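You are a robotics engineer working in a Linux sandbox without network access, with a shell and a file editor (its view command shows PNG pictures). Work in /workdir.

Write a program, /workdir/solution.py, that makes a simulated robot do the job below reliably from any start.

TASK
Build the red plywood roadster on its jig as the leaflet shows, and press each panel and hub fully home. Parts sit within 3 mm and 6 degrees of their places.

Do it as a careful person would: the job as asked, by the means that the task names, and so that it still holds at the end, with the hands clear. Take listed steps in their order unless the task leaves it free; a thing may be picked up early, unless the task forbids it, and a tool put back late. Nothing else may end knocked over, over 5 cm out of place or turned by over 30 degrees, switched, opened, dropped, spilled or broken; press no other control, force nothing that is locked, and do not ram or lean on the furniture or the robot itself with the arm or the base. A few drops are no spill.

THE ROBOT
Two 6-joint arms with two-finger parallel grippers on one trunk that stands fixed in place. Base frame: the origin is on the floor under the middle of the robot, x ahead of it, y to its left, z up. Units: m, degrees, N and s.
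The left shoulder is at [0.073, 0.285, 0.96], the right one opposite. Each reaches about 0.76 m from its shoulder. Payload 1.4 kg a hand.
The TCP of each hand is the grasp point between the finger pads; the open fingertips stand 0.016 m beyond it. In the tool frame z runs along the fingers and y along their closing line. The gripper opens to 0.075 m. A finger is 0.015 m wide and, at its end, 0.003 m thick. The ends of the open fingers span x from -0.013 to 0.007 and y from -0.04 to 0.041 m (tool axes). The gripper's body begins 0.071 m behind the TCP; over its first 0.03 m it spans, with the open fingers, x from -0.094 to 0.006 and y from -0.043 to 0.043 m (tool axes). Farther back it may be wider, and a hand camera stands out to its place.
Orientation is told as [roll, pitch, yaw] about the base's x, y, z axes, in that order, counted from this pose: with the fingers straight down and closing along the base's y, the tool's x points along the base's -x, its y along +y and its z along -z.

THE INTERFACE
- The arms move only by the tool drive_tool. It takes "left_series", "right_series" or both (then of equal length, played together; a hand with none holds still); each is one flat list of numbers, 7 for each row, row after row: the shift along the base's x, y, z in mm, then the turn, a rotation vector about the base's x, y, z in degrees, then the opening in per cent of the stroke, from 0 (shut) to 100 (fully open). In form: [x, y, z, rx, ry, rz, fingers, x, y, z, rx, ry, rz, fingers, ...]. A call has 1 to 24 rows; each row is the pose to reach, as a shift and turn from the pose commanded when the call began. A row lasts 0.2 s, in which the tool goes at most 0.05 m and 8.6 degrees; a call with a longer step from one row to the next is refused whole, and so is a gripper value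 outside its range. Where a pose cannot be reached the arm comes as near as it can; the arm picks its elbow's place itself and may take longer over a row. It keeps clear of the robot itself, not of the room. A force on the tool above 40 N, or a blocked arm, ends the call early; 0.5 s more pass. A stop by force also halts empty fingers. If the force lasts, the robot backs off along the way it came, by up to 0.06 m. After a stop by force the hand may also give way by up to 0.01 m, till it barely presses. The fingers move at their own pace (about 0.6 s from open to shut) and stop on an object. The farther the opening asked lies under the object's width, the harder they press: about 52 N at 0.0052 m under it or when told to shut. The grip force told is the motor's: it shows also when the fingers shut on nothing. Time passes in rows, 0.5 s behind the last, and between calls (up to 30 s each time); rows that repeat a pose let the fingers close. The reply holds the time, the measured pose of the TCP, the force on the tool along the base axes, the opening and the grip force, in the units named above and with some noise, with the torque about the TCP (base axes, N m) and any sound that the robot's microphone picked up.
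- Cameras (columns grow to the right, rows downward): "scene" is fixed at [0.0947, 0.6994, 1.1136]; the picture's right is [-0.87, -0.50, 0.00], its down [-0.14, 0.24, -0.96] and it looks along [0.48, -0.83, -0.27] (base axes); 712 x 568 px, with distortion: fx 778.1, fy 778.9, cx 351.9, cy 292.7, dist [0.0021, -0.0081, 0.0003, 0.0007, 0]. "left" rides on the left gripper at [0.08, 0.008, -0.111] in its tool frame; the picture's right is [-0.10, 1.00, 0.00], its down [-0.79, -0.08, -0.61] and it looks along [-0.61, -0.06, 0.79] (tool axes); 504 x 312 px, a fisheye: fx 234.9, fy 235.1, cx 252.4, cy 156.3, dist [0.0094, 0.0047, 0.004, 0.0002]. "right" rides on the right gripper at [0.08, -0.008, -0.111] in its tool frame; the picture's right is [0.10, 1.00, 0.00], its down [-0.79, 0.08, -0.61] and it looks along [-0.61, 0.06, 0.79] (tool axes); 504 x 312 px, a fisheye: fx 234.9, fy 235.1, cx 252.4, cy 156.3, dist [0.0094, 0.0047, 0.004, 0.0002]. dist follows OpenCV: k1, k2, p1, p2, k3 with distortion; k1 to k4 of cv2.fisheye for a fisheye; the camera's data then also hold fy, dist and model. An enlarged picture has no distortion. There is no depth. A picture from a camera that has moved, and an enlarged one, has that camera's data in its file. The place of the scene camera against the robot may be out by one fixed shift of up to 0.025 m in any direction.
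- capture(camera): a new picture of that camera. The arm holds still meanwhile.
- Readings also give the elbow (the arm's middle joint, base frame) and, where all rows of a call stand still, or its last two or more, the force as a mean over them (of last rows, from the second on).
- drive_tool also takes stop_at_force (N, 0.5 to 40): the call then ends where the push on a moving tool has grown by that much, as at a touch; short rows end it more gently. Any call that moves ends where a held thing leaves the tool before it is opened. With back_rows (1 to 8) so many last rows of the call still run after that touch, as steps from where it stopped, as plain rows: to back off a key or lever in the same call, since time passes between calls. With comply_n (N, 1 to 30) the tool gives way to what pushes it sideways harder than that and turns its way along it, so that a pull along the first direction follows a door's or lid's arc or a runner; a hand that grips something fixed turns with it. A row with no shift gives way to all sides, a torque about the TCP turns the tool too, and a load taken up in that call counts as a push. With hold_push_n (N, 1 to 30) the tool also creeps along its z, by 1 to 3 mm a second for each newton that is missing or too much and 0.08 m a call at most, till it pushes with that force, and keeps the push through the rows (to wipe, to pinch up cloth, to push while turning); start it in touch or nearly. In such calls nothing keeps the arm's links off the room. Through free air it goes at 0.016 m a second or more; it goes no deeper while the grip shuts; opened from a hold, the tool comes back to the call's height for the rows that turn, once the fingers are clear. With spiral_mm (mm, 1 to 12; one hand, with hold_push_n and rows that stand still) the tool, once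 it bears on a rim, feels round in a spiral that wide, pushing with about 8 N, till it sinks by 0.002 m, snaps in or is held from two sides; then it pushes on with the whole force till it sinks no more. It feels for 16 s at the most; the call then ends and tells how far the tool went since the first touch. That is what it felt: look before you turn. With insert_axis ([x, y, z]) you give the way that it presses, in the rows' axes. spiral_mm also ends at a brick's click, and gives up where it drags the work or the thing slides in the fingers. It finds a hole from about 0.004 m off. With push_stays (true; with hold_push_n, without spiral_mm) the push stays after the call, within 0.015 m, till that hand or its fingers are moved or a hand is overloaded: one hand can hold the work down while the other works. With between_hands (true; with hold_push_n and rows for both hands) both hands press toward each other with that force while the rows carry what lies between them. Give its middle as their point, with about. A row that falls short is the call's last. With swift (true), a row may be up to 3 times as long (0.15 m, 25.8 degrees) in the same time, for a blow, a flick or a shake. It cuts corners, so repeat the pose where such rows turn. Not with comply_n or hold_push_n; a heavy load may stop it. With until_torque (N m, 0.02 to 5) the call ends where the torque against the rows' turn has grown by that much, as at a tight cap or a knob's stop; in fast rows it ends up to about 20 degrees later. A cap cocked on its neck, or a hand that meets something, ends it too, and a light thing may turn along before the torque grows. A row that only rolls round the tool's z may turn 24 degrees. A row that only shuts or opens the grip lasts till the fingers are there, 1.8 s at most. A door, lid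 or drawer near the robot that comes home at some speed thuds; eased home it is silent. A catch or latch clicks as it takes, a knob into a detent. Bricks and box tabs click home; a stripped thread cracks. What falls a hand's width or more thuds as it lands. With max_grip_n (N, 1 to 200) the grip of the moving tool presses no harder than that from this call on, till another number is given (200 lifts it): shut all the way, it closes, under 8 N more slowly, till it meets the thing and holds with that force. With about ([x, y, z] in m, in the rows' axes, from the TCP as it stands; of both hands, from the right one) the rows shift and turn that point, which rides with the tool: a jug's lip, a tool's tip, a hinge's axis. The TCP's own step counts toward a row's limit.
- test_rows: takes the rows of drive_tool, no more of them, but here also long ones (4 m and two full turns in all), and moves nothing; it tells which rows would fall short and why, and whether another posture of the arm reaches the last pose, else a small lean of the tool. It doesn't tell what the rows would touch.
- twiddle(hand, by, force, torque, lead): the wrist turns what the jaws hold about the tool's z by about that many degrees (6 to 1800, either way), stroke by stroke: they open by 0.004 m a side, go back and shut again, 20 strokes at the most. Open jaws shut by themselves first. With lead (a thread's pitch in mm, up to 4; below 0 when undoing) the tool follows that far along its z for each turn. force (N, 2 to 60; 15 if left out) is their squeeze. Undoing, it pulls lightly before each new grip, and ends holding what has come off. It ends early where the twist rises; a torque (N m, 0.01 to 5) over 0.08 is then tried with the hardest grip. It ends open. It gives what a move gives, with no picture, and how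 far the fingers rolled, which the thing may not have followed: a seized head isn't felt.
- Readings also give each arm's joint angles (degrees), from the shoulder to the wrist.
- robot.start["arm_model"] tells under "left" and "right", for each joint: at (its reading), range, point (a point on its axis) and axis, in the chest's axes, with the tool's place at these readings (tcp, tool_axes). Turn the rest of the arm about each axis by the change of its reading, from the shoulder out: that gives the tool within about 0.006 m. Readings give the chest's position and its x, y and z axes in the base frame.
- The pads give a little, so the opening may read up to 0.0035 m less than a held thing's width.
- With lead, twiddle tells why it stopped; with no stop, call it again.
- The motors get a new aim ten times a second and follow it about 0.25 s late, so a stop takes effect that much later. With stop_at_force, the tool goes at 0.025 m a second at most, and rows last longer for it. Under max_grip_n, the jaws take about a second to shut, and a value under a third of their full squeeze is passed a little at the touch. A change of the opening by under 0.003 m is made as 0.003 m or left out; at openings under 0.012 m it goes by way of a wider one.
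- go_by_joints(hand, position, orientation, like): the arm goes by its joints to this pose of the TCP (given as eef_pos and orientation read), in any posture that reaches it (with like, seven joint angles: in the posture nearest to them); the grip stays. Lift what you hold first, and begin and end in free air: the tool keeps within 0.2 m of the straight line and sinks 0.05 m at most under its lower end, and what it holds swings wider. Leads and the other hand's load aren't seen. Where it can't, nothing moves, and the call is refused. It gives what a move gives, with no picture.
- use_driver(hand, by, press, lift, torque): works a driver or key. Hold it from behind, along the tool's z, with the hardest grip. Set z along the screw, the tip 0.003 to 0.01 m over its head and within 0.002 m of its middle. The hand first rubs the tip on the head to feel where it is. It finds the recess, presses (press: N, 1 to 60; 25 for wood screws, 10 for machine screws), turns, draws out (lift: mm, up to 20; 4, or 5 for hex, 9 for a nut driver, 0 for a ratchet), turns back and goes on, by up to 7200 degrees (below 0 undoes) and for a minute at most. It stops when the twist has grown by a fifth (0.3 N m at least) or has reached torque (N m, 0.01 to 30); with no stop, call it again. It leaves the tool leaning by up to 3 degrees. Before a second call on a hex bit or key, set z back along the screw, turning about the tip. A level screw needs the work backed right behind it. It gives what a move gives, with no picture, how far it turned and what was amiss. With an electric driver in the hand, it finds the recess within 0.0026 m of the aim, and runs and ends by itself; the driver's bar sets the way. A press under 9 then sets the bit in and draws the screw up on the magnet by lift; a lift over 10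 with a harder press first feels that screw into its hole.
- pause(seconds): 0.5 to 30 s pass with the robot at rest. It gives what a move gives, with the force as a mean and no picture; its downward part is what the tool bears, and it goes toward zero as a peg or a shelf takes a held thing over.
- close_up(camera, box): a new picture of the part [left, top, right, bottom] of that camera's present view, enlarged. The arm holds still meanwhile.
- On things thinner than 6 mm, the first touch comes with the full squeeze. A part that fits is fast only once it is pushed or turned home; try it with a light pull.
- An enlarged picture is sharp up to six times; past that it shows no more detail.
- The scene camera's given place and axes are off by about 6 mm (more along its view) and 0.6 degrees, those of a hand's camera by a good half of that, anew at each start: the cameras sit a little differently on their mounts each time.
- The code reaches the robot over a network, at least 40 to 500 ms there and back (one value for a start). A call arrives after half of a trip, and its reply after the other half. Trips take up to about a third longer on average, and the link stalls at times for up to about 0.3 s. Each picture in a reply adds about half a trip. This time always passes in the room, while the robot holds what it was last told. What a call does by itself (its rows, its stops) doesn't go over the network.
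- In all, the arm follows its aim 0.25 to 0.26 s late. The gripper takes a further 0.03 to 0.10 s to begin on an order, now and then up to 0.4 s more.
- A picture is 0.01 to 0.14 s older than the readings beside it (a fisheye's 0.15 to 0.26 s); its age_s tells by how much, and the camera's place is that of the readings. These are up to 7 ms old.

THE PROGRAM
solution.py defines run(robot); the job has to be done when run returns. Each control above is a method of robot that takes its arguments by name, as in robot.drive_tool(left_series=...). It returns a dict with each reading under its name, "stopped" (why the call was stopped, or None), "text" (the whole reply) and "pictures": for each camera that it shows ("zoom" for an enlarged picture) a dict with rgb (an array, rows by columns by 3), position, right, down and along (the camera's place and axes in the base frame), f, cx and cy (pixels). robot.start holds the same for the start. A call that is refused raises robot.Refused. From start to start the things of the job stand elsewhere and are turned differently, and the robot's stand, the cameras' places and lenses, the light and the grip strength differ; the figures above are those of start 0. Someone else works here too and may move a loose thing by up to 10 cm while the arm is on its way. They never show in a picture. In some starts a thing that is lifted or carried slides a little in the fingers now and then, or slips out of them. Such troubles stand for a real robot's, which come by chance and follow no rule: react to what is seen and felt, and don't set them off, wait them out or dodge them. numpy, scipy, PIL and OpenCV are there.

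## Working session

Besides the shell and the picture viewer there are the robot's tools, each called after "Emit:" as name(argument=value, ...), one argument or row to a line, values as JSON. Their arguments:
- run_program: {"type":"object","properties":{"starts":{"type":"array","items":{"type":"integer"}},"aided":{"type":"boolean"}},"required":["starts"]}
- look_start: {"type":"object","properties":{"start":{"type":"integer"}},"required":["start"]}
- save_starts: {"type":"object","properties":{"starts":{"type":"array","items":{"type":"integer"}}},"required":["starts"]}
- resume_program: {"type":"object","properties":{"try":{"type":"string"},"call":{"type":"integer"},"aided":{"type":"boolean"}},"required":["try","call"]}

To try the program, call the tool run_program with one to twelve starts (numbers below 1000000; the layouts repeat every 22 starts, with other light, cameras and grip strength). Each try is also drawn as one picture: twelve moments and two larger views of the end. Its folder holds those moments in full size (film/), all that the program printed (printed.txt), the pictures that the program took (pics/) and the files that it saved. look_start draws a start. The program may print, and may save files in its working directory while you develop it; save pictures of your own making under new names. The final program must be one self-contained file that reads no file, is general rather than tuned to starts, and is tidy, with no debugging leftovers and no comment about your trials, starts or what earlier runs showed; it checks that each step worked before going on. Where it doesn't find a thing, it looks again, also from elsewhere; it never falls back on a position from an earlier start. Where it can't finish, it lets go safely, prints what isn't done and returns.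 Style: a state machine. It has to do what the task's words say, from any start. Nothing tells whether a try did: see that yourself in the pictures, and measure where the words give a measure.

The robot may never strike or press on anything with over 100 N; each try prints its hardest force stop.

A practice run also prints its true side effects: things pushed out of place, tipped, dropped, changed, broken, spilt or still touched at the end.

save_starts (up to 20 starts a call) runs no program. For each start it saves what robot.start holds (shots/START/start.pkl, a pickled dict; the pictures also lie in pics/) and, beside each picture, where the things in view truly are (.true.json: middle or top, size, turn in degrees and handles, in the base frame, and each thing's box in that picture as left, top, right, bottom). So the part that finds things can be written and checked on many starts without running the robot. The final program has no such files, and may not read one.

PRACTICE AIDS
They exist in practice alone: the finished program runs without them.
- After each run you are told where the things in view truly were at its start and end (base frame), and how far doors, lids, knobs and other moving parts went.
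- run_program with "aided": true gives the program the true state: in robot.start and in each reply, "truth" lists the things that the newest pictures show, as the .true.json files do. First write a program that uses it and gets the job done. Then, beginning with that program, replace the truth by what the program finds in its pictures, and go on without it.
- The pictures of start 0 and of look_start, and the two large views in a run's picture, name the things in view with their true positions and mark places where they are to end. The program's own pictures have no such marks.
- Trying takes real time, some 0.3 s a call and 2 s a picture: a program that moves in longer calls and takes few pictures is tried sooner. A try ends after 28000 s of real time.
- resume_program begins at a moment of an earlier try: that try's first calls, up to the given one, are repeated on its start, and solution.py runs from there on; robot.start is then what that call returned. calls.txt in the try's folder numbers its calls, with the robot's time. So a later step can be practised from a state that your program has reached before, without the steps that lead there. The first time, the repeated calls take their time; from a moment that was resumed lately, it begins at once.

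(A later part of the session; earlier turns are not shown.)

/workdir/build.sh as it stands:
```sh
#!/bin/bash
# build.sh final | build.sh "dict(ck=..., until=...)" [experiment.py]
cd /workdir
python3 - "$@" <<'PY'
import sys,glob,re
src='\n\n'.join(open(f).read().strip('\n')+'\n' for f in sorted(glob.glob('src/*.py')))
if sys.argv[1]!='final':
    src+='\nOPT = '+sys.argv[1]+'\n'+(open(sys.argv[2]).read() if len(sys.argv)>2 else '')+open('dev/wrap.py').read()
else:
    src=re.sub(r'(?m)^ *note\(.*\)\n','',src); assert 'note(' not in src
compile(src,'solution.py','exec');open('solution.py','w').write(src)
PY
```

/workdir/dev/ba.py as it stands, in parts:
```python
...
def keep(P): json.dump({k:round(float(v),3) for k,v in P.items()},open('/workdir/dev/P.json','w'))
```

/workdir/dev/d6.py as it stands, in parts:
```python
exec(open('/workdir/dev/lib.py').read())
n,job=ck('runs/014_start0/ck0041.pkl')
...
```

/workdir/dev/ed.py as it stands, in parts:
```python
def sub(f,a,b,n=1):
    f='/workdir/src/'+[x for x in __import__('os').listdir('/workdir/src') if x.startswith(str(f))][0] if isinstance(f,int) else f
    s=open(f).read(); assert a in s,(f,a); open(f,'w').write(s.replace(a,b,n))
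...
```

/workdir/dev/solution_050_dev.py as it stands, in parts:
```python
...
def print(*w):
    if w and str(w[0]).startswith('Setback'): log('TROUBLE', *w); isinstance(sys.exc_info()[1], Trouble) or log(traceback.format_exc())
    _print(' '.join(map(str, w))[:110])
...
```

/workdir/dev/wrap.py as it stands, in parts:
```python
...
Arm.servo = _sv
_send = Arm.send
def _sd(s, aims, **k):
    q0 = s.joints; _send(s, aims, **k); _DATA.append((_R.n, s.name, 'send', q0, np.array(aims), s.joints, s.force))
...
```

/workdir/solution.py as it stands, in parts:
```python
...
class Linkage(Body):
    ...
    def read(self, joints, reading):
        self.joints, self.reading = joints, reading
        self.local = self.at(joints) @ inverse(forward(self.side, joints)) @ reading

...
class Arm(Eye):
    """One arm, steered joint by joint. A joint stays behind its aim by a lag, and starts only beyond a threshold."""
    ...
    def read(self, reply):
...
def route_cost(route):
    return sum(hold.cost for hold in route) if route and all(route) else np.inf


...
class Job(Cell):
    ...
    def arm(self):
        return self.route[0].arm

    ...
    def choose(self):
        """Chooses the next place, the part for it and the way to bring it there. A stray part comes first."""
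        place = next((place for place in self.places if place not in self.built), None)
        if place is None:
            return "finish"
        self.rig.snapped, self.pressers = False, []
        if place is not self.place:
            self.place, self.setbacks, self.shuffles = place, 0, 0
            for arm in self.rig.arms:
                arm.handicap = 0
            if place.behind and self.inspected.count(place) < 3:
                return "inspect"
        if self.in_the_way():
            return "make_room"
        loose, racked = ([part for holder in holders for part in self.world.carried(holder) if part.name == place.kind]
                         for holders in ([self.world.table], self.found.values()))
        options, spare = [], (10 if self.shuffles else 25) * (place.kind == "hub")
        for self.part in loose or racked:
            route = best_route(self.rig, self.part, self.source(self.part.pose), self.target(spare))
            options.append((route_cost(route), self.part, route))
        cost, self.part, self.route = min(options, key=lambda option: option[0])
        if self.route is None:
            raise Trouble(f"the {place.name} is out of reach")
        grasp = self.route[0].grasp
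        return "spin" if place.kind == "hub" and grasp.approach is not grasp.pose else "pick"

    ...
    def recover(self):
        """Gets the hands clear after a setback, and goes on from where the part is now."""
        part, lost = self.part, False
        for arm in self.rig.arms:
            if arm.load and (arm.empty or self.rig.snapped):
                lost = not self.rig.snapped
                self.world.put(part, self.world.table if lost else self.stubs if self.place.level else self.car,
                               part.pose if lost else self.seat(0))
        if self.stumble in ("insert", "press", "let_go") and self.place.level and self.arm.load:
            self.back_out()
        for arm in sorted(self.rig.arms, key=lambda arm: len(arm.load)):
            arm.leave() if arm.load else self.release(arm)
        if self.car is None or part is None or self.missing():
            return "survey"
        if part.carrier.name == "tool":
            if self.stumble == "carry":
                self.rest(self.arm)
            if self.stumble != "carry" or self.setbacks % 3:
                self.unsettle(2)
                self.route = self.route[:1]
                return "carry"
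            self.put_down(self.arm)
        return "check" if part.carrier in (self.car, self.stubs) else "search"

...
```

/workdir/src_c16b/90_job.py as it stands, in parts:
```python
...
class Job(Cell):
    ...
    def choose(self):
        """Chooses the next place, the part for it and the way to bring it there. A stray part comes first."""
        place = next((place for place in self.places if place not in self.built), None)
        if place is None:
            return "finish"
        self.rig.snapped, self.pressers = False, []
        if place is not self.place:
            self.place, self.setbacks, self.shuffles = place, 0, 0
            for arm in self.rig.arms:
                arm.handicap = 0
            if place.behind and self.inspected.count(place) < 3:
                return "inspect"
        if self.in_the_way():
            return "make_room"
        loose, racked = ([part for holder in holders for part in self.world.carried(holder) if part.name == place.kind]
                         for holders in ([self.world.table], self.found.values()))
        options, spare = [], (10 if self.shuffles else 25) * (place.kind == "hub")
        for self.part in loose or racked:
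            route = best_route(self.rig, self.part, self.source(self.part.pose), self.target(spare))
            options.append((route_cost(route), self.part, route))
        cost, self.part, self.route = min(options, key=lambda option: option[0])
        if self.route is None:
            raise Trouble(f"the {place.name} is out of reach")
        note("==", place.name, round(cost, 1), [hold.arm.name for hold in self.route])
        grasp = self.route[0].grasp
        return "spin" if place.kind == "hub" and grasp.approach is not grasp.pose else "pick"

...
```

```bash
cd /workdir; sed -n 1,60p src/10_geometry.py; cat src/30_models.py
```

```text
"""Builds the red plywood roadster on its jig.

Lengths are in mm, angles in degrees, poses are 4 x 4 matrices in the base frame.

Every part is known as a cut-out of plywood. The hand cameras match these shapes against their pictures, which tells
where a hand truly is, how a part lies in the fingers and whether it has gone home. The arms are steered on that.
"""
import contextlib
import functools
import itertools

import cv2
import numpy as np
from scipy.spatial.transform import Rotation

# ---------------------------------------------------------------------------------------------------------- geometry

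X, Y, Z = np.eye(3)
ROW_TIME = 0.2
RANDOM = np.random.default_rng(0)


def turn(vector):
    """The pose that turns by a rotation vector."""
    pose = np.eye(4)
    pose[:3, :3] = cv2.Rodrigues(np.radians(np.asarray(vector, float)))[0]
    return pose


def shift(x, y=None, z=None):
    pose = np.eye(4)
    pose[:3, 3] = x if y is None else (x, y, z)
    return pose


def frame(u, v, origin=(0, 0, 0)):
    """The pose whose first two axes are u and v."""
    pose = shift(origin)
    pose[:3, :3] = np.array([u, v, np.cross(u, v)], float).T
    return pose


def inverse(pose):
    result = np.eye(4)
    result[:3, :3] = pose[:3, :3].T
    result[:3, 3] = -pose[:3, :3].T @ pose[:3, 3]
    return result


def apply(pose, points):
    return np.asarray(points, float) @ pose[:3, :3].T + pose[:3, 3]


def twist(motion, pivot):
    """The pose that turns by motion[3:] about the pivot and shifts it by motion[:3]."""
    return shift(pivot + motion[:3]) @ turn(motion[3:]) @ shift(-pivot)


def difference(to, start):
    """Shift and rotation vector that take one pose to another."""
# ------------------------------------------------------------------------------------------- the kit and the workplace
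# The car's frame has x from nose to tail and its origin in the middle of the floor's top face. A part's own frame is
# parallel to it when the part is in place.

TABLE_HEIGHT, FLOOR_HEIGHT, POCKET_HEIGHT, STAND_HEIGHT = 740.0, 26.0, 7.0, 14.0
ACROSS, ALONG = frame(Y, Z), frame(X, Z)
AXLES, TRACK, AXLE_HEIGHT, STUB_END = (-70, 70), 33, 8, 59.5
RADIATOR_X, FRONT_WALL_X, WINDSCREEN_X, REAR_WALL_X, TAILBOARD_X = STATIONS = (-103, -36, -14, 46, 103)


def slot(u, edge, bottom, edge_beyond=None):
    """The corners of a chamfered slot that opens at an edge, counter-clockwise round the panel."""
    sign = np.sign(edge - bottom)
    beyond = edge if edge_beyond is None else edge_beyond
    return [(u + sign * 4.8, edge), (u + sign * 3.2, edge - sign * 1.6), (u + sign * 3.2, bottom),
            (u - sign * 3.2, bottom), (u - sign * 3.2, beyond - sign * 1.6), (u - sign * 4.8, beyond)]


def lengthwise(half):
    """An outline that is symmetric about u, from (half width, u) pairs."""
    return [(u, v) for v, u in mirrored(half)]


def mortise(u, half_width):
    return rectangle(u - 3.27, u + 3.27, -half_width - 0.27, half_width + 0.27)


def chassis_shape():
    floor = arc(109, 31, 5, 0, 90, 4) + arc(-109, 31, 5, 90, 180, 4)
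    axle = mirrored([(44, 0), (44, 3), (57.9, 3), (STUB_END, 4.6), (STUB_END, 11.4), (57.9, 13), (44, 13), (44, 20)]
                    + slot(TRACK, 20, 11))
    bumper = lengthwise([(38, -114), (42.5, -113), (42.5, -118.4), (14, -125.2)])
    return Shape(Slab(floor + [(-u, -v) for u, v in floor], [mortise(x, 8) for x in STATIONS], pose=shift(0, 0, -3)),
                 *[Slab(axle, pose=shift(x, 0, 0) @ ACROSS) for x in AXLES],
                 Slab(bumper, face=BLACK, pose=shift(0, 0, -3)),
                 block(10.3, 31.6, -26.6, 26.6, 0, 12, LEATHER), block(31.6, 37.8, -26.6, 26.6, 0, 27.2, LEATHER))


def jig_shape():
    stops = [(-132.8, -125, -14, 14), (116, 124, -14, 14), (-21.8, 21.8, 36.8, 42), (-21.8, 21.8, -42, -36.8)]
    return Shape(block(-108, 108, -30, 30, 0, FLOOR_HEIGHT - 6, BEECH), block(-134, 146, -20, 20, 0, 5, BEECH),
                 *[block(*stop, 0, FLOOR_HEIGHT - 2, BEECH) for stop in stops])


def side_shape():
    door = [(15.2 + 17.2 * u, 36 - 8.3 * v) for u, v in arc(0, 0, 1, 0, 180, 9)]
    outline = ([(-113, 0)] + slot(AXLES[0], 0, 11) + slot(AXLES[1], 0, 11)
               + [(119, 0), (125.5, 10), (126.8, 19), (123.5, 28.4), (119.8, 32.2), (112.2, 36)]
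               + slot(TAILBOARD_X, 36, 22) + slot(REAR_WALL_X, 36, 22) + door + [(-4, 40)] + slot(WINDSCREEN_X, 40, 22)
               + [(-21.6, 40), (-24.6, 36)] + slot(FRONT_WALL_X, 36, 22) + slot(RADIATOR_X, 36, 22) + [(-113, 36)])
    return Shape(Slab(outline, prints=[(circle(14, 17, 7.5), WHITE)], face=RED, pose=ALONG))


FEET = [(6.4, -5), (8, -3.4), (8, 0)] + slot(TRACK, 0, 22, 8) + [(43, 8), (43, 34)]


def cross_shape(tab, holes=(), prints=(), face=PALE):
    outline = mirrored(FEET + [(40, 37), (30, 38), (27, 44), (tab, 44), (tab, 50.4), (tab - 1.6, 52)])
    return Shape(Slab(outline, holes, prints, face=face, pose=ACROSS))


def lamps(radius, colour):
    return [(circle(u, 30, radius, 16), colour) for u in (-TRACK, TRACK)]


def windscreen_shape():
    outline = mirrored(FEET + [(39, 39), (33.2, 74.5), (31, 79), (26.7, 82), (0, 84)])
    steering_wheel = Slab(circle(-12.8, 36.8, 11), thickness=3.1, face=BLACK, pose=shift(12.7, 0, 0) @ ACROSS)
    return Shape(Slab(outline, [mirrored([(28, 52), (25, 74), (0, 76)])], pose=ACROSS), steering_wheel,
                 block(3, 11.2, -15.7, -9.9, 33.9, 39.7, BLACK))


def wheel_shape():
    ring = [(circle(0, 0, 24.65, 48), WHITE), (circle(0, 0, 23.5, 48), BLACK)]
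    return Shape(Slab(circle(0, 0, 28, 48), [circle(0, 0, 6.2)], ring, face=BLACK, pose=ALONG))


SHAPES = {
    "chassis": chassis_shape(),
    "side": side_shape(),
    "wall": cross_shape(15, holes=[circle(0, 22, 8)]),
    "radiator": cross_shape(10, face=BLACK, prints=lamps(5.3, YELLOW) + [
        (rectangle(u - 0.85, u + 0.85, 6, 38), METAL) for u in range(-18, 19, 6)]),
    "tailboard": cross_shape(6, face=RED, prints=lamps(4, ORANGE) + [(rectangle(-16, 16, 14, 26), WHITE)]),
    "windscreen": windscreen_shape(),
    "engine cover": Shape(Slab(lengthwise([(22.3, -44.5), (24.3, -42.5), (28, -10.5), (28, 42.5), (26, 44.5)]),
                               [mortise(-33.5, 10), mortise(33.5, 15)], [(rectangle(-27.5, 27.5, -5, 5), WHITE)],
                               face=RED)),
    "rear deck": Shape(Slab(lengthwise([(26, -40), (28, -38), (28, 16), (18, 38), (0, 40)]),
                            [mortise(-30, 15), mortise(27, 6)],
                            [(circle(-2, 0, 17, 32), BLACK), (circle(-2, 0, 9), RED)], face=RED)),
    "wheel": wheel_shape(),
    "hub": Shape(Slab(circle(0, 0, 13, 32), [rectangle(-3.2, 3.2, -5.2, 5.2)], pose=ALONG)),
    "side rack": Shape(block(-35, 35, -130, 130, 0, 18, BEECH)),
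    "panel rack": Shape(block(-52, 52, -105, 105, 0, 17.7, BEECH)),
    "wheel rack": Shape(block(-56, 56, -110, 110, 0, 15.7, BEECH)),
    "cover stand": Shape(block(-32, 32, -19, 19, 0, STAND_HEIGHT, BEECH)),
    "deck stand": Shape(block(-32, 32, -19, 19, 0, STAND_HEIGHT, BEECH)),
    "jig": jig_shape(),
    "table": Shape(block(150, 1100, -800, 800, TABLE_HEIGHT - 30, TABLE_HEIGHT, TABLE)),
}
REVERSIBLE = {"engine cover": X, "rear deck": X, "radiator": Z, "tailboard": Z}


def pocket(kind, x, y, z, yaw=0):
    return kind, shift(x, y, POCKET_HEIGHT + z) @ turn(yaw * Z)


POCKETS = {
    "jig": [("chassis", shift(0, 0, FLOOR_HEIGHT))],
    "cover stand": [("engine cover", shift(0, 0, STAND_HEIGHT + 3))],
    "deck stand": [("rear deck", shift(0, 0, STAND_HEIGHT + 3))],
    "side rack": [pocket("side", x, 7, 0, -90) for x in (-21, 21)],
    "panel rack": [pocket("radiator", -38, 50, 5), pocket("tailboard", -38, -50, 5), pocket("wall", 0, 50, 5),
                   pocket("wall", 0, -50, 5), pocket("windscreen", 39, 0, 5)],
    "wheel rack": [pocket("wheel", x, y, 28, 90) for x in (0, 42) for y in (-45, 45)]
                  + [pocket("hub", -42, y, 13, 90) for y in (-90, -30, 30, 90)],
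}
LYING, STANDING = ((0.5, 0.5, 0.05), (0.1, 0.1, 0.5)), (0.4, 0.8)
CAR_PLAY = ((0.6, 0.6, 0.05), (0.1, 0.1, 1.2))


def finger_shape(sign):
    levels = [(-4, 5.5, 0, 1.7, 16), (-7, 7, 0, 1.75, 14.5), (-28, 8.1, 0, 6.4, -13.9), (-37, 8.3, 0.8, 10.5, -24),
              (-57, 8.6, 1.7, 15.4, -36), (-94, 9, 3, 22.7, -54), (-94, 9, 3, 22.7, -62)]
    back = [(-11, -9, 1.9, 2.3, 10), (-48, -37, 3.5, 9, -24), (-90, -80, 4, 16, -45)]
    pieces = []
    for rectangles, sharp in ((levels, True), (back, False)):
        rectangles = [(x0, x1, sign * y0, sign * y1, z) for x0, x1, y0, y1, z in rectangles]
        pieces += [Taper(first, second, HAND, sharp) for first, second in zip(rectangles, rectangles[1:])]
    return Shape(*pieces)


SHAPES.update({
    "finger": finger_shape(1),
    "thumb": finger_shape(-1),
    "palm": Shape(block(-94, 9, -44, 44, -101, -61, HAND), block(-74, -14, -30, 30, -200, -101, HAND)),
    "upper arm": Shape(block(-34, 34, -37, 37, -35, 295, HAND)),
    "forearm": Shape(block(-40, 275, -42, 42, 15, 100, HAND)),
    "wrist": Shape(block(-35, 110, -45, 45, -40, 75, HAND)),
    "mount": Shape(block(-14, 80, -8, 8, -126, -114, HAND),
                   Slab(rectangle(-11.5, 11.5, -11.5, 11.5), thickness=23, face=HAND, rim=HAND, sharp=False,
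                        pose=shift(87, 0, -120) @ turn(-37.6 * Y))),
})
```

```bash
cd /workdir; cp -r src src_c16b; ./build.sh final; wc -l solution.py; grep -c 'note(' solution.py; grep -nE 'open\(|pickle|OPT' solution.py | head; cat > dev/unused.py <<'E'
import ast,re,collections
src=open('/workdir/solution.py').read();tree=ast.parse(src)
words=collections.Counter(re.findall(r'[A-Za-z_]\w*',src))
for n in ast.walk(tree):
    if isinstance(n,(ast.FunctionDef,ast.ClassDef)) and words[n.name]<2 and not n.name.startswith('__'): print('unused def',n.name)
    if isinstance(n,ast.FunctionDef):
        st={x.id for x in ast.walk(n) if isinstance(x,ast.Name) and isinstance(x.ctx,ast.Store)}|{a.arg for a in n.args.args}
        ld={x.id for x in ast.walk(n) if isinstance(x,ast.Name) and isinstance(x.ctx,ast.Load)}
        for v in st-ld-{'_','self'}: print('unused local',n.name,v)
for n in tree.body:
    if isinstance(n,ast.Assign):
        for x in ast.walk(n):
            if isinstance(x,ast.Name) and isinstance(x.ctx,ast.Store) and words[x.id]<2: print('unused const',x.id)
at={x.attr for x in ast.walk(tree) if isinstance(x,ast.Attribute) and isinstance(x.ctx,ast.Store)}-{x.attr for x in ast.walk(tree) if isinstance(x,ast.Attribute) and isinstance(x.ctx,ast.Load)}
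print('attrs never loaded',at)
E
python3 dev/unused.py
```

```text
2654 solution.py
0
unused def attach
unused local choose cost
attrs never loaded {'force', 'owners'}
```

```bash
cd /workdir; grep -nE 'attach|owners|\.force\b' src/*.py dev/wrap.py dev/sim.py dev/fake.py | cut -c1-170; cat src/50_world.py; sed -n 1,96p src/60_arm.py
```

```text
src/20_solids.py:194:    def attach(self, carrier):
src/40_vision.py:64:        owners = np.repeat(np.arange(len(bodies)), [keep.sum() for keep in kept])
src/40_vision.py:87:        self.points, self.pixels, self.owners = points[chosen], pixels[chosen], owners[chosen]
src/60_arm.py:110:        self.force = np.asarray(reply.get(self.name + "_mean force", reply[self.name + "_force"]), float)
src/90_job.py:197:            note("  gate", gate, self.misfit().round(1), self.arm.force)
src/90_job.py:210:                note("  chamfer", lift, self.misfit().round(1), self.arm.force)
src/90_job.py:217:            note("  swept", sense, drag, self.misfit().round(1), self.arm.force)
src/90_job.py:436:        note("  gate end", self.misfit().round(1), arm.force)
dev/wrap.py:67:    q0 = s.joints; _send(s, aims, **k); _DATA.append((_R.n, s.name, 'send', q0, np.array(aims), s.joints, s.force))
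# ------------------------------------------------------------------------------------------------------------- world

class World:
    """The bodies known so far, with one covariance over the errors of their poses, each in the body's own frame."""

    def __init__(self):
        self.bodies, self.covariance = [], np.zeros((0, 0))
        self.table = self.add(Body("table", SHAPES["table"]))

    @property
    def scene(self):
        return [body for body in self.bodies if body.shape is not None]

    def add(self, body, shifts=0, turns=0):
        self.bodies.append(body)
        self.covariance = np.pad(self.covariance, (0, 6))
        self.blur(body, shifts, turns)
        return body

    def remove(self, body):
        for child in self.carried(body):
            self.remove(child)
        self.covariance = np.delete(np.delete(self.covariance, self.rows(body), 0), self.rows(body), 1)
        self.bodies.remove(body)

    def state(self):
        return [(body, dict(vars(body))) for body in self.bodies], self.covariance.copy()

    def restore(self, state):
        for body, values in state[0]:
            vars(body).update(values)
        self.covariance = state[1].copy()

    def carried(self, carrier):
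        return [body for body in self.bodies if body.carrier is carrier]

    def rows(self, body):
        start = 6 * self.bodies.index(body)
        return slice(start, start + 6)

    def blur(self, body, shifts, turns, keep=1.0):
        """Adds doubt about a body's pose along and about its own axes, keeping a share of what was known."""
        rows = self.rows(body)
        self.covariance[rows] *= keep
        self.covariance[:, rows] *= keep
        self.covariance[rows, rows] += spread(shifts, turns)

    def shake(self, body, about, shifts, turns):
        """Adds doubt about a body's pose along and about the axes of another pose."""
        link = np.linalg.inv(body.effect(about[:3, 3]))
        self.covariance[self.rows(body), self.rows(body)] += link @ spread(shifts, turns, about) @ link.T

    def loosen(self, body, shifts, turns, keep):
        """Lets a body that wanders round its usual pose forget part of where it was."""
        body.local = moved(body.usual, keep * difference(body.local, body.usual))
        self.blur(body, *(np.sqrt(1 - keep ** 2) * np.asarray(size) for size in (shifts, turns)), keep)

    def put(self, body, carrier, pose, shifts=0.05, turns=0.05):
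        body.carrier = carrier
        body.pose = pose
        self.blur(body, shifts, turns, keep=0)

    def effect(self, body, pivot):
        """How the errors of a body and its carriers move the body, as a motion about the pivot."""
        matrix = np.zeros((6, len(self.covariance)))
        while body is not None:
            matrix[:, self.rows(body)] = body.effect(pivot)
            body = body.carrier
        return matrix

    def doubt(self, body, against, pivot):
        link = self.effect(body, pivot) - self.effect(against, pivot)
        return link @ self.covariance @ link.T + spread(0.05, 0.02), link

    def match(self, views, anchor, bodies=None):
        """Matches a body, or some that it carries, to views from one camera. Nothing is changed yet."""
        bodies, camera = bodies or [anchor], views[0].camera
        local, pivot = anchor.local, np.mean([body.middle for body in bodies], 0)

        def move(pose):
            anchor.pose = pose @ anchor.pose

        fit = align(views, self.scene, bodies, move, pivot, self.doubt(anchor, camera, pivot)[0])
        fit.anchor, fit.camera, fit.pivot, fit.seen = anchor, camera, pivot, inverse(camera.pose) @ anchor.pose
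        anchor.local = local
        return fit

    def accept(self, fit):
        """Shares out what a match has shown among all the poses that were in doubt."""
        doubt, link = self.doubt(fit.anchor, fit.camera, fit.pivot)
        gain = self.covariance @ link.T @ np.linalg.inv(doubt)
        about = shift(fit.pivot)
        for _ in range(3):
            motion = difference(fit.camera.pose @ fit.seen @ inverse(fit.anchor.pose) @ about, about)
            for body, error in zip(self.bodies, (gain @ motion).reshape(-1, 6)):
                if error.any():
                    body.correct(error)
        self.covariance -= gain @ (doubt - fit.doubt) @ gain.T
        self.covariance = (self.covariance + self.covariance.T) / 2
# --------------------------------------------------------------------------------------------------------------- arm

STROKE, ROW_SHIFT, ROW_TURN, ROWS = 75.0, 48.0, 8.3, 24
STIFFNESS = np.radians([80, 80, 80, 10, 10, 10]) * 1000
PULSE_GAIN = np.array([0.9, 1.0, 1.0, 0.7, 0.7, 0.7])
PULSE_NOISE = np.array([0.08, 0.14, 0.14, 0.11, 0.11, 0.11])
PLAY, PINCH = (1.2, 0.25), np.array([1.0, 0.0, 11.0])
SMOOTH = np.array([True, False, False, True, True, True])
LEVEL_SCALE = whitening(spread((0.5, 1.5, 0.7), (2.5, 1.0, 2.5)))


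class Trouble(Exception):
    """A step did not work out."""


def burden(joints):
    """A factor on each joint's friction: the shoulder's grows as the arm leans out."""
    return 1 + np.eye(6)[1] * (0.63 * np.sin(np.radians(np.maximum(joints, -20))) - 0.45)


def jerkiness(rates, way):
    """The share of a level move that is left to the shoulder and the elbow, which move in jerks."""
    effects, move = LEVEL_SCALE @ rates[:, SMOOTH], unit(LEVEL_SCALE @ np.r_[way, 0, 0, 0])
    return 1 - move @ effects @ np.linalg.pinv(effects) @ move


def camera_pose(picture):
    down = unit(np.asarray(picture["down"], float))
    return frame(unit(np.cross(down, picture["along"])), down, np.asarray(picture["position"]) * 1000)


class Eye:
    """A camera."""

    def __init__(self, rig, name, camera):
        self.rig, self.name, self.camera = rig, name, camera
        self.lens = View(rig.robot.start["pictures"][name], camera)

    def picture(self, points):
        """A new picture: the whole of it, or enlarged round some points."""
        if points is None:
            return self.rig.call("capture", camera=self.name)["pictures"][self.name]
        size, shape = self.lens.size, np.array([1, 0.8 if self.name == "scene" else 1])
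        pixels = np.clip(self.lens.project(points), 0, size)
        half = shape * np.clip((np.ptp(pixels, axis=0) / shape).max() / 2 + 10, size[0] / 12, size[0] / 3.8)
        middle = np.clip((pixels.min(0) + pixels.max(0)) / 2, half, size - half)
        box = np.round(np.r_[middle - half, middle + half]).astype(int).tolist()
        return self.rig.call("close_up", camera=self.name, box=box)["pictures"]["zoom"]

    def view(self, points=None):
        return View(self.picture(points), self.camera)


class Hand:
    """The solid parts of a gripper and its camera, riding on a frame."""

    def __init__(self, tool, side):
        self.tool = tool
        self.fingers = [Body(name, SHAPES[name], carrier=tool) for name in ("finger", "thumb")]
        self.bodies = self.fingers + [Body("palm", SHAPES["palm"], carrier=tool),
                                      Body("mount", SHAPES["mount"], shift(0, 8 * side, 0), tool)]

    def spread(self, opening):
        for finger, sign in zip(self.fingers, (1, -1)):
            finger.local = shift(0, sign * opening / 2, 0)

    def at(self, pose, opening):
        self.tool.pose = pose
        self.spread(opening)
        return self.bodies


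class Arm(Eye):
    """One arm, steered joint by joint. A joint stays behind its aim by a lag, and starts only beyond a threshold."""

    def __init__(self, rig, name):
        self.world, self.name, self.side, start = rig.world, name, SIDES[name], rig.robot.start
        self.joints = self.aim = np.delete(start[name + "_joint angles"], 2)
        self.stand = self.world.add(Body("stand", None))
        self.world.shake(self.stand, shift(SHOULDER * (1, self.side, 1)), (5, 3, 2), 0.5)
        self.linkage = self.world.add(Linkage(self.side, self.stand, self.joints, self.read_pose(start)),
                                      (1.0, 1.0, 1.0), (1.6, 1.6, 1.6))
        self.play = self.world.add(Body("play", None, carrier=self.linkage), *PLAY)
        seat = shift(1, 0, -0.3) @ turn((0.35 * self.side, 0.78, 0))
        self.tool = self.world.add(Body("tool", None, seat, self.play), 0.6, 0.2)
        self.mount = inverse(self.linkage.reading) @ camera_pose(start["pictures"][name])
        super().__init__(rig, name, self.world.add(Body("camera", None, inverse(seat) @ self.mount, self.tool), 3, 0.4))
        self.jaws = self.world.add(Body("jaws", None, carrier=self.tool))
        self.hand, self.ghost = Hand(self.jaws, self.side), Hand(Body("ghost", None), self.side)
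        self.limbs = [Body(name, SHAPES[name]) for name in ("upper arm", "forearm", "wrist")]
        for body in self.hand.bodies + self.limbs:
            self.world.add(body)
        self.lags = np.array([[0.4, 1.5, 0.8, 1.3, 1.0, 0.85], [0.4, 2.2, 1.25, 1.3, 1.0, 0.85]])
        self.thresholds = self.lags + 0.1
        self.opening, self.in_step, self.way_out, self.handicap = STROKE, False, [], 0
        self.read(start)
```

```bash
cd /workdir/dev; sed -n 190,199p ../src/20_solids.py; cat > _e.py <<'E'
from ed import *
import re
f='/workdir/src/20_solids.py';s=open(f).read()
s2=re.sub(r'    def attach\(self, carrier\):\n(?:        .*\n)+\n','',s);assert s2!=s;open(f,'w').write(s2)
sub(40,'''        owners = np.repeat(np.arange(len(bodies)), [keep.sum() for keep in kept])\n''','')
sub(40,'self.points, self.pixels, self.owners = points[chosen], pixels[chosen], owners[chosen]','self.points, self.pixels = points[chosen], pixels[chosen]')
sub(60,'''        self.force = np.asarray(reply.get(self.name + "_mean force", reply[self.name + "_force"]), float)\n''','')
sub(90,'''            options.append((route_cost(route), self.part, route))
        cost, self.part, self.route = min(options, key=lambda option: option[0])
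''','''            options.append((self.part, route))
        self.part, self.route = min(options, key=lambda option: route_cost(option[1]))
''')
sub(90,'round(cost, 1), [hold.arm.name','round(route_cost(self.route), 1), [hold.arm.name')
sub(90,'return "check" if part.carrier in (self.car, self.stubs) else "search"','return "check" if self.route and part.carrier in (self.car, self.stubs) else "search"')
f='/workdir/dev/wrap.py';s=open(f).read()
s=s.replace("_send = Arm.send\n","""_read = Arm.read
def _rd(s, reply):
    _read(s, reply); s.force = np.asarray(reply.get(s.name + "_mean force", reply[s.name + "_force"]), float)
Arm.read = _rd
_send = Arm.send
""");open(f,'w').write(s)
f='/workdir/dev/lib.py';s=open(f).read()+"Arm.force=0\n" if True else '';open(f,'w').write(s.replace("Arm.force=0\n","if 'Arm' in globals(): Arm.force=0\n"))
E
python3 _e.py; cd ..; diff -r src src_c16b | head -50; ./build.sh final; python3 dev/unused.py; awk 'length>120' solution.py | wc -l; cd dev; OMP_NUM_THREADS=1 PERT=1 python3 sim.py 0 | tail -3
```

```text
    @property
    def middle(self):
        return apply(self.pose, self.shape.middle)

    def attach(self, carrier):
        pose = self.pose
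        self.carrier = carrier
        self.pose = pose

    def effect(self, pivot):
diff -r src/20_solids.py src_c16b/20_solids.py
193a194,198
>     def attach(self, carrier):
>         pose = self.pose
>         self.carrier = carrier
>         self.pose = pose
> 
diff -r src/40_vision.py src_c16b/40_vision.py
63a64
>         owners = np.repeat(np.arange(len(bodies)), [keep.sum() for keep in kept])
86c87
<         self.points, self.pixels = points[chosen], pixels[chosen]
---
>         self.points, self.pixels, self.owners = points[chosen], pixels[chosen], owners[chosen]
diff -r src/60_arm.py src_c16b/60_arm.py
109a110
>         self.force = np.asarray(reply.get(self.name + "_mean force", reply[self.name + "_force"]), float)
diff -r src/90_job.py src_c16b/90_job.py
284,285c284,285
<             options.append((self.part, route))
<         self.part, self.route = min(options, key=lambda option: route_cost(option[1]))
---
>             options.append((route_cost(route), self.part, route))
>         cost, self.part, self.route = min(options, key=lambda option: option[0])
288c288
<         note("==", place.name, round(route_cost(self.route), 1), [hold.arm.name for hold in self.route])
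---
>         note("==", place.name, round(cost, 1), [hold.arm.name for hold in self.route])
547c547
<         return "check" if self.route and part.carrier in (self.car, self.stubs) else "search"
---
>         return "check" if part.carrier in (self.car, self.stubs) else "search"
attrs never loaded set()
0
    front left hub choose | == front left hub 9.8 ['right', 'right']
The roadster is built.
    67s
```

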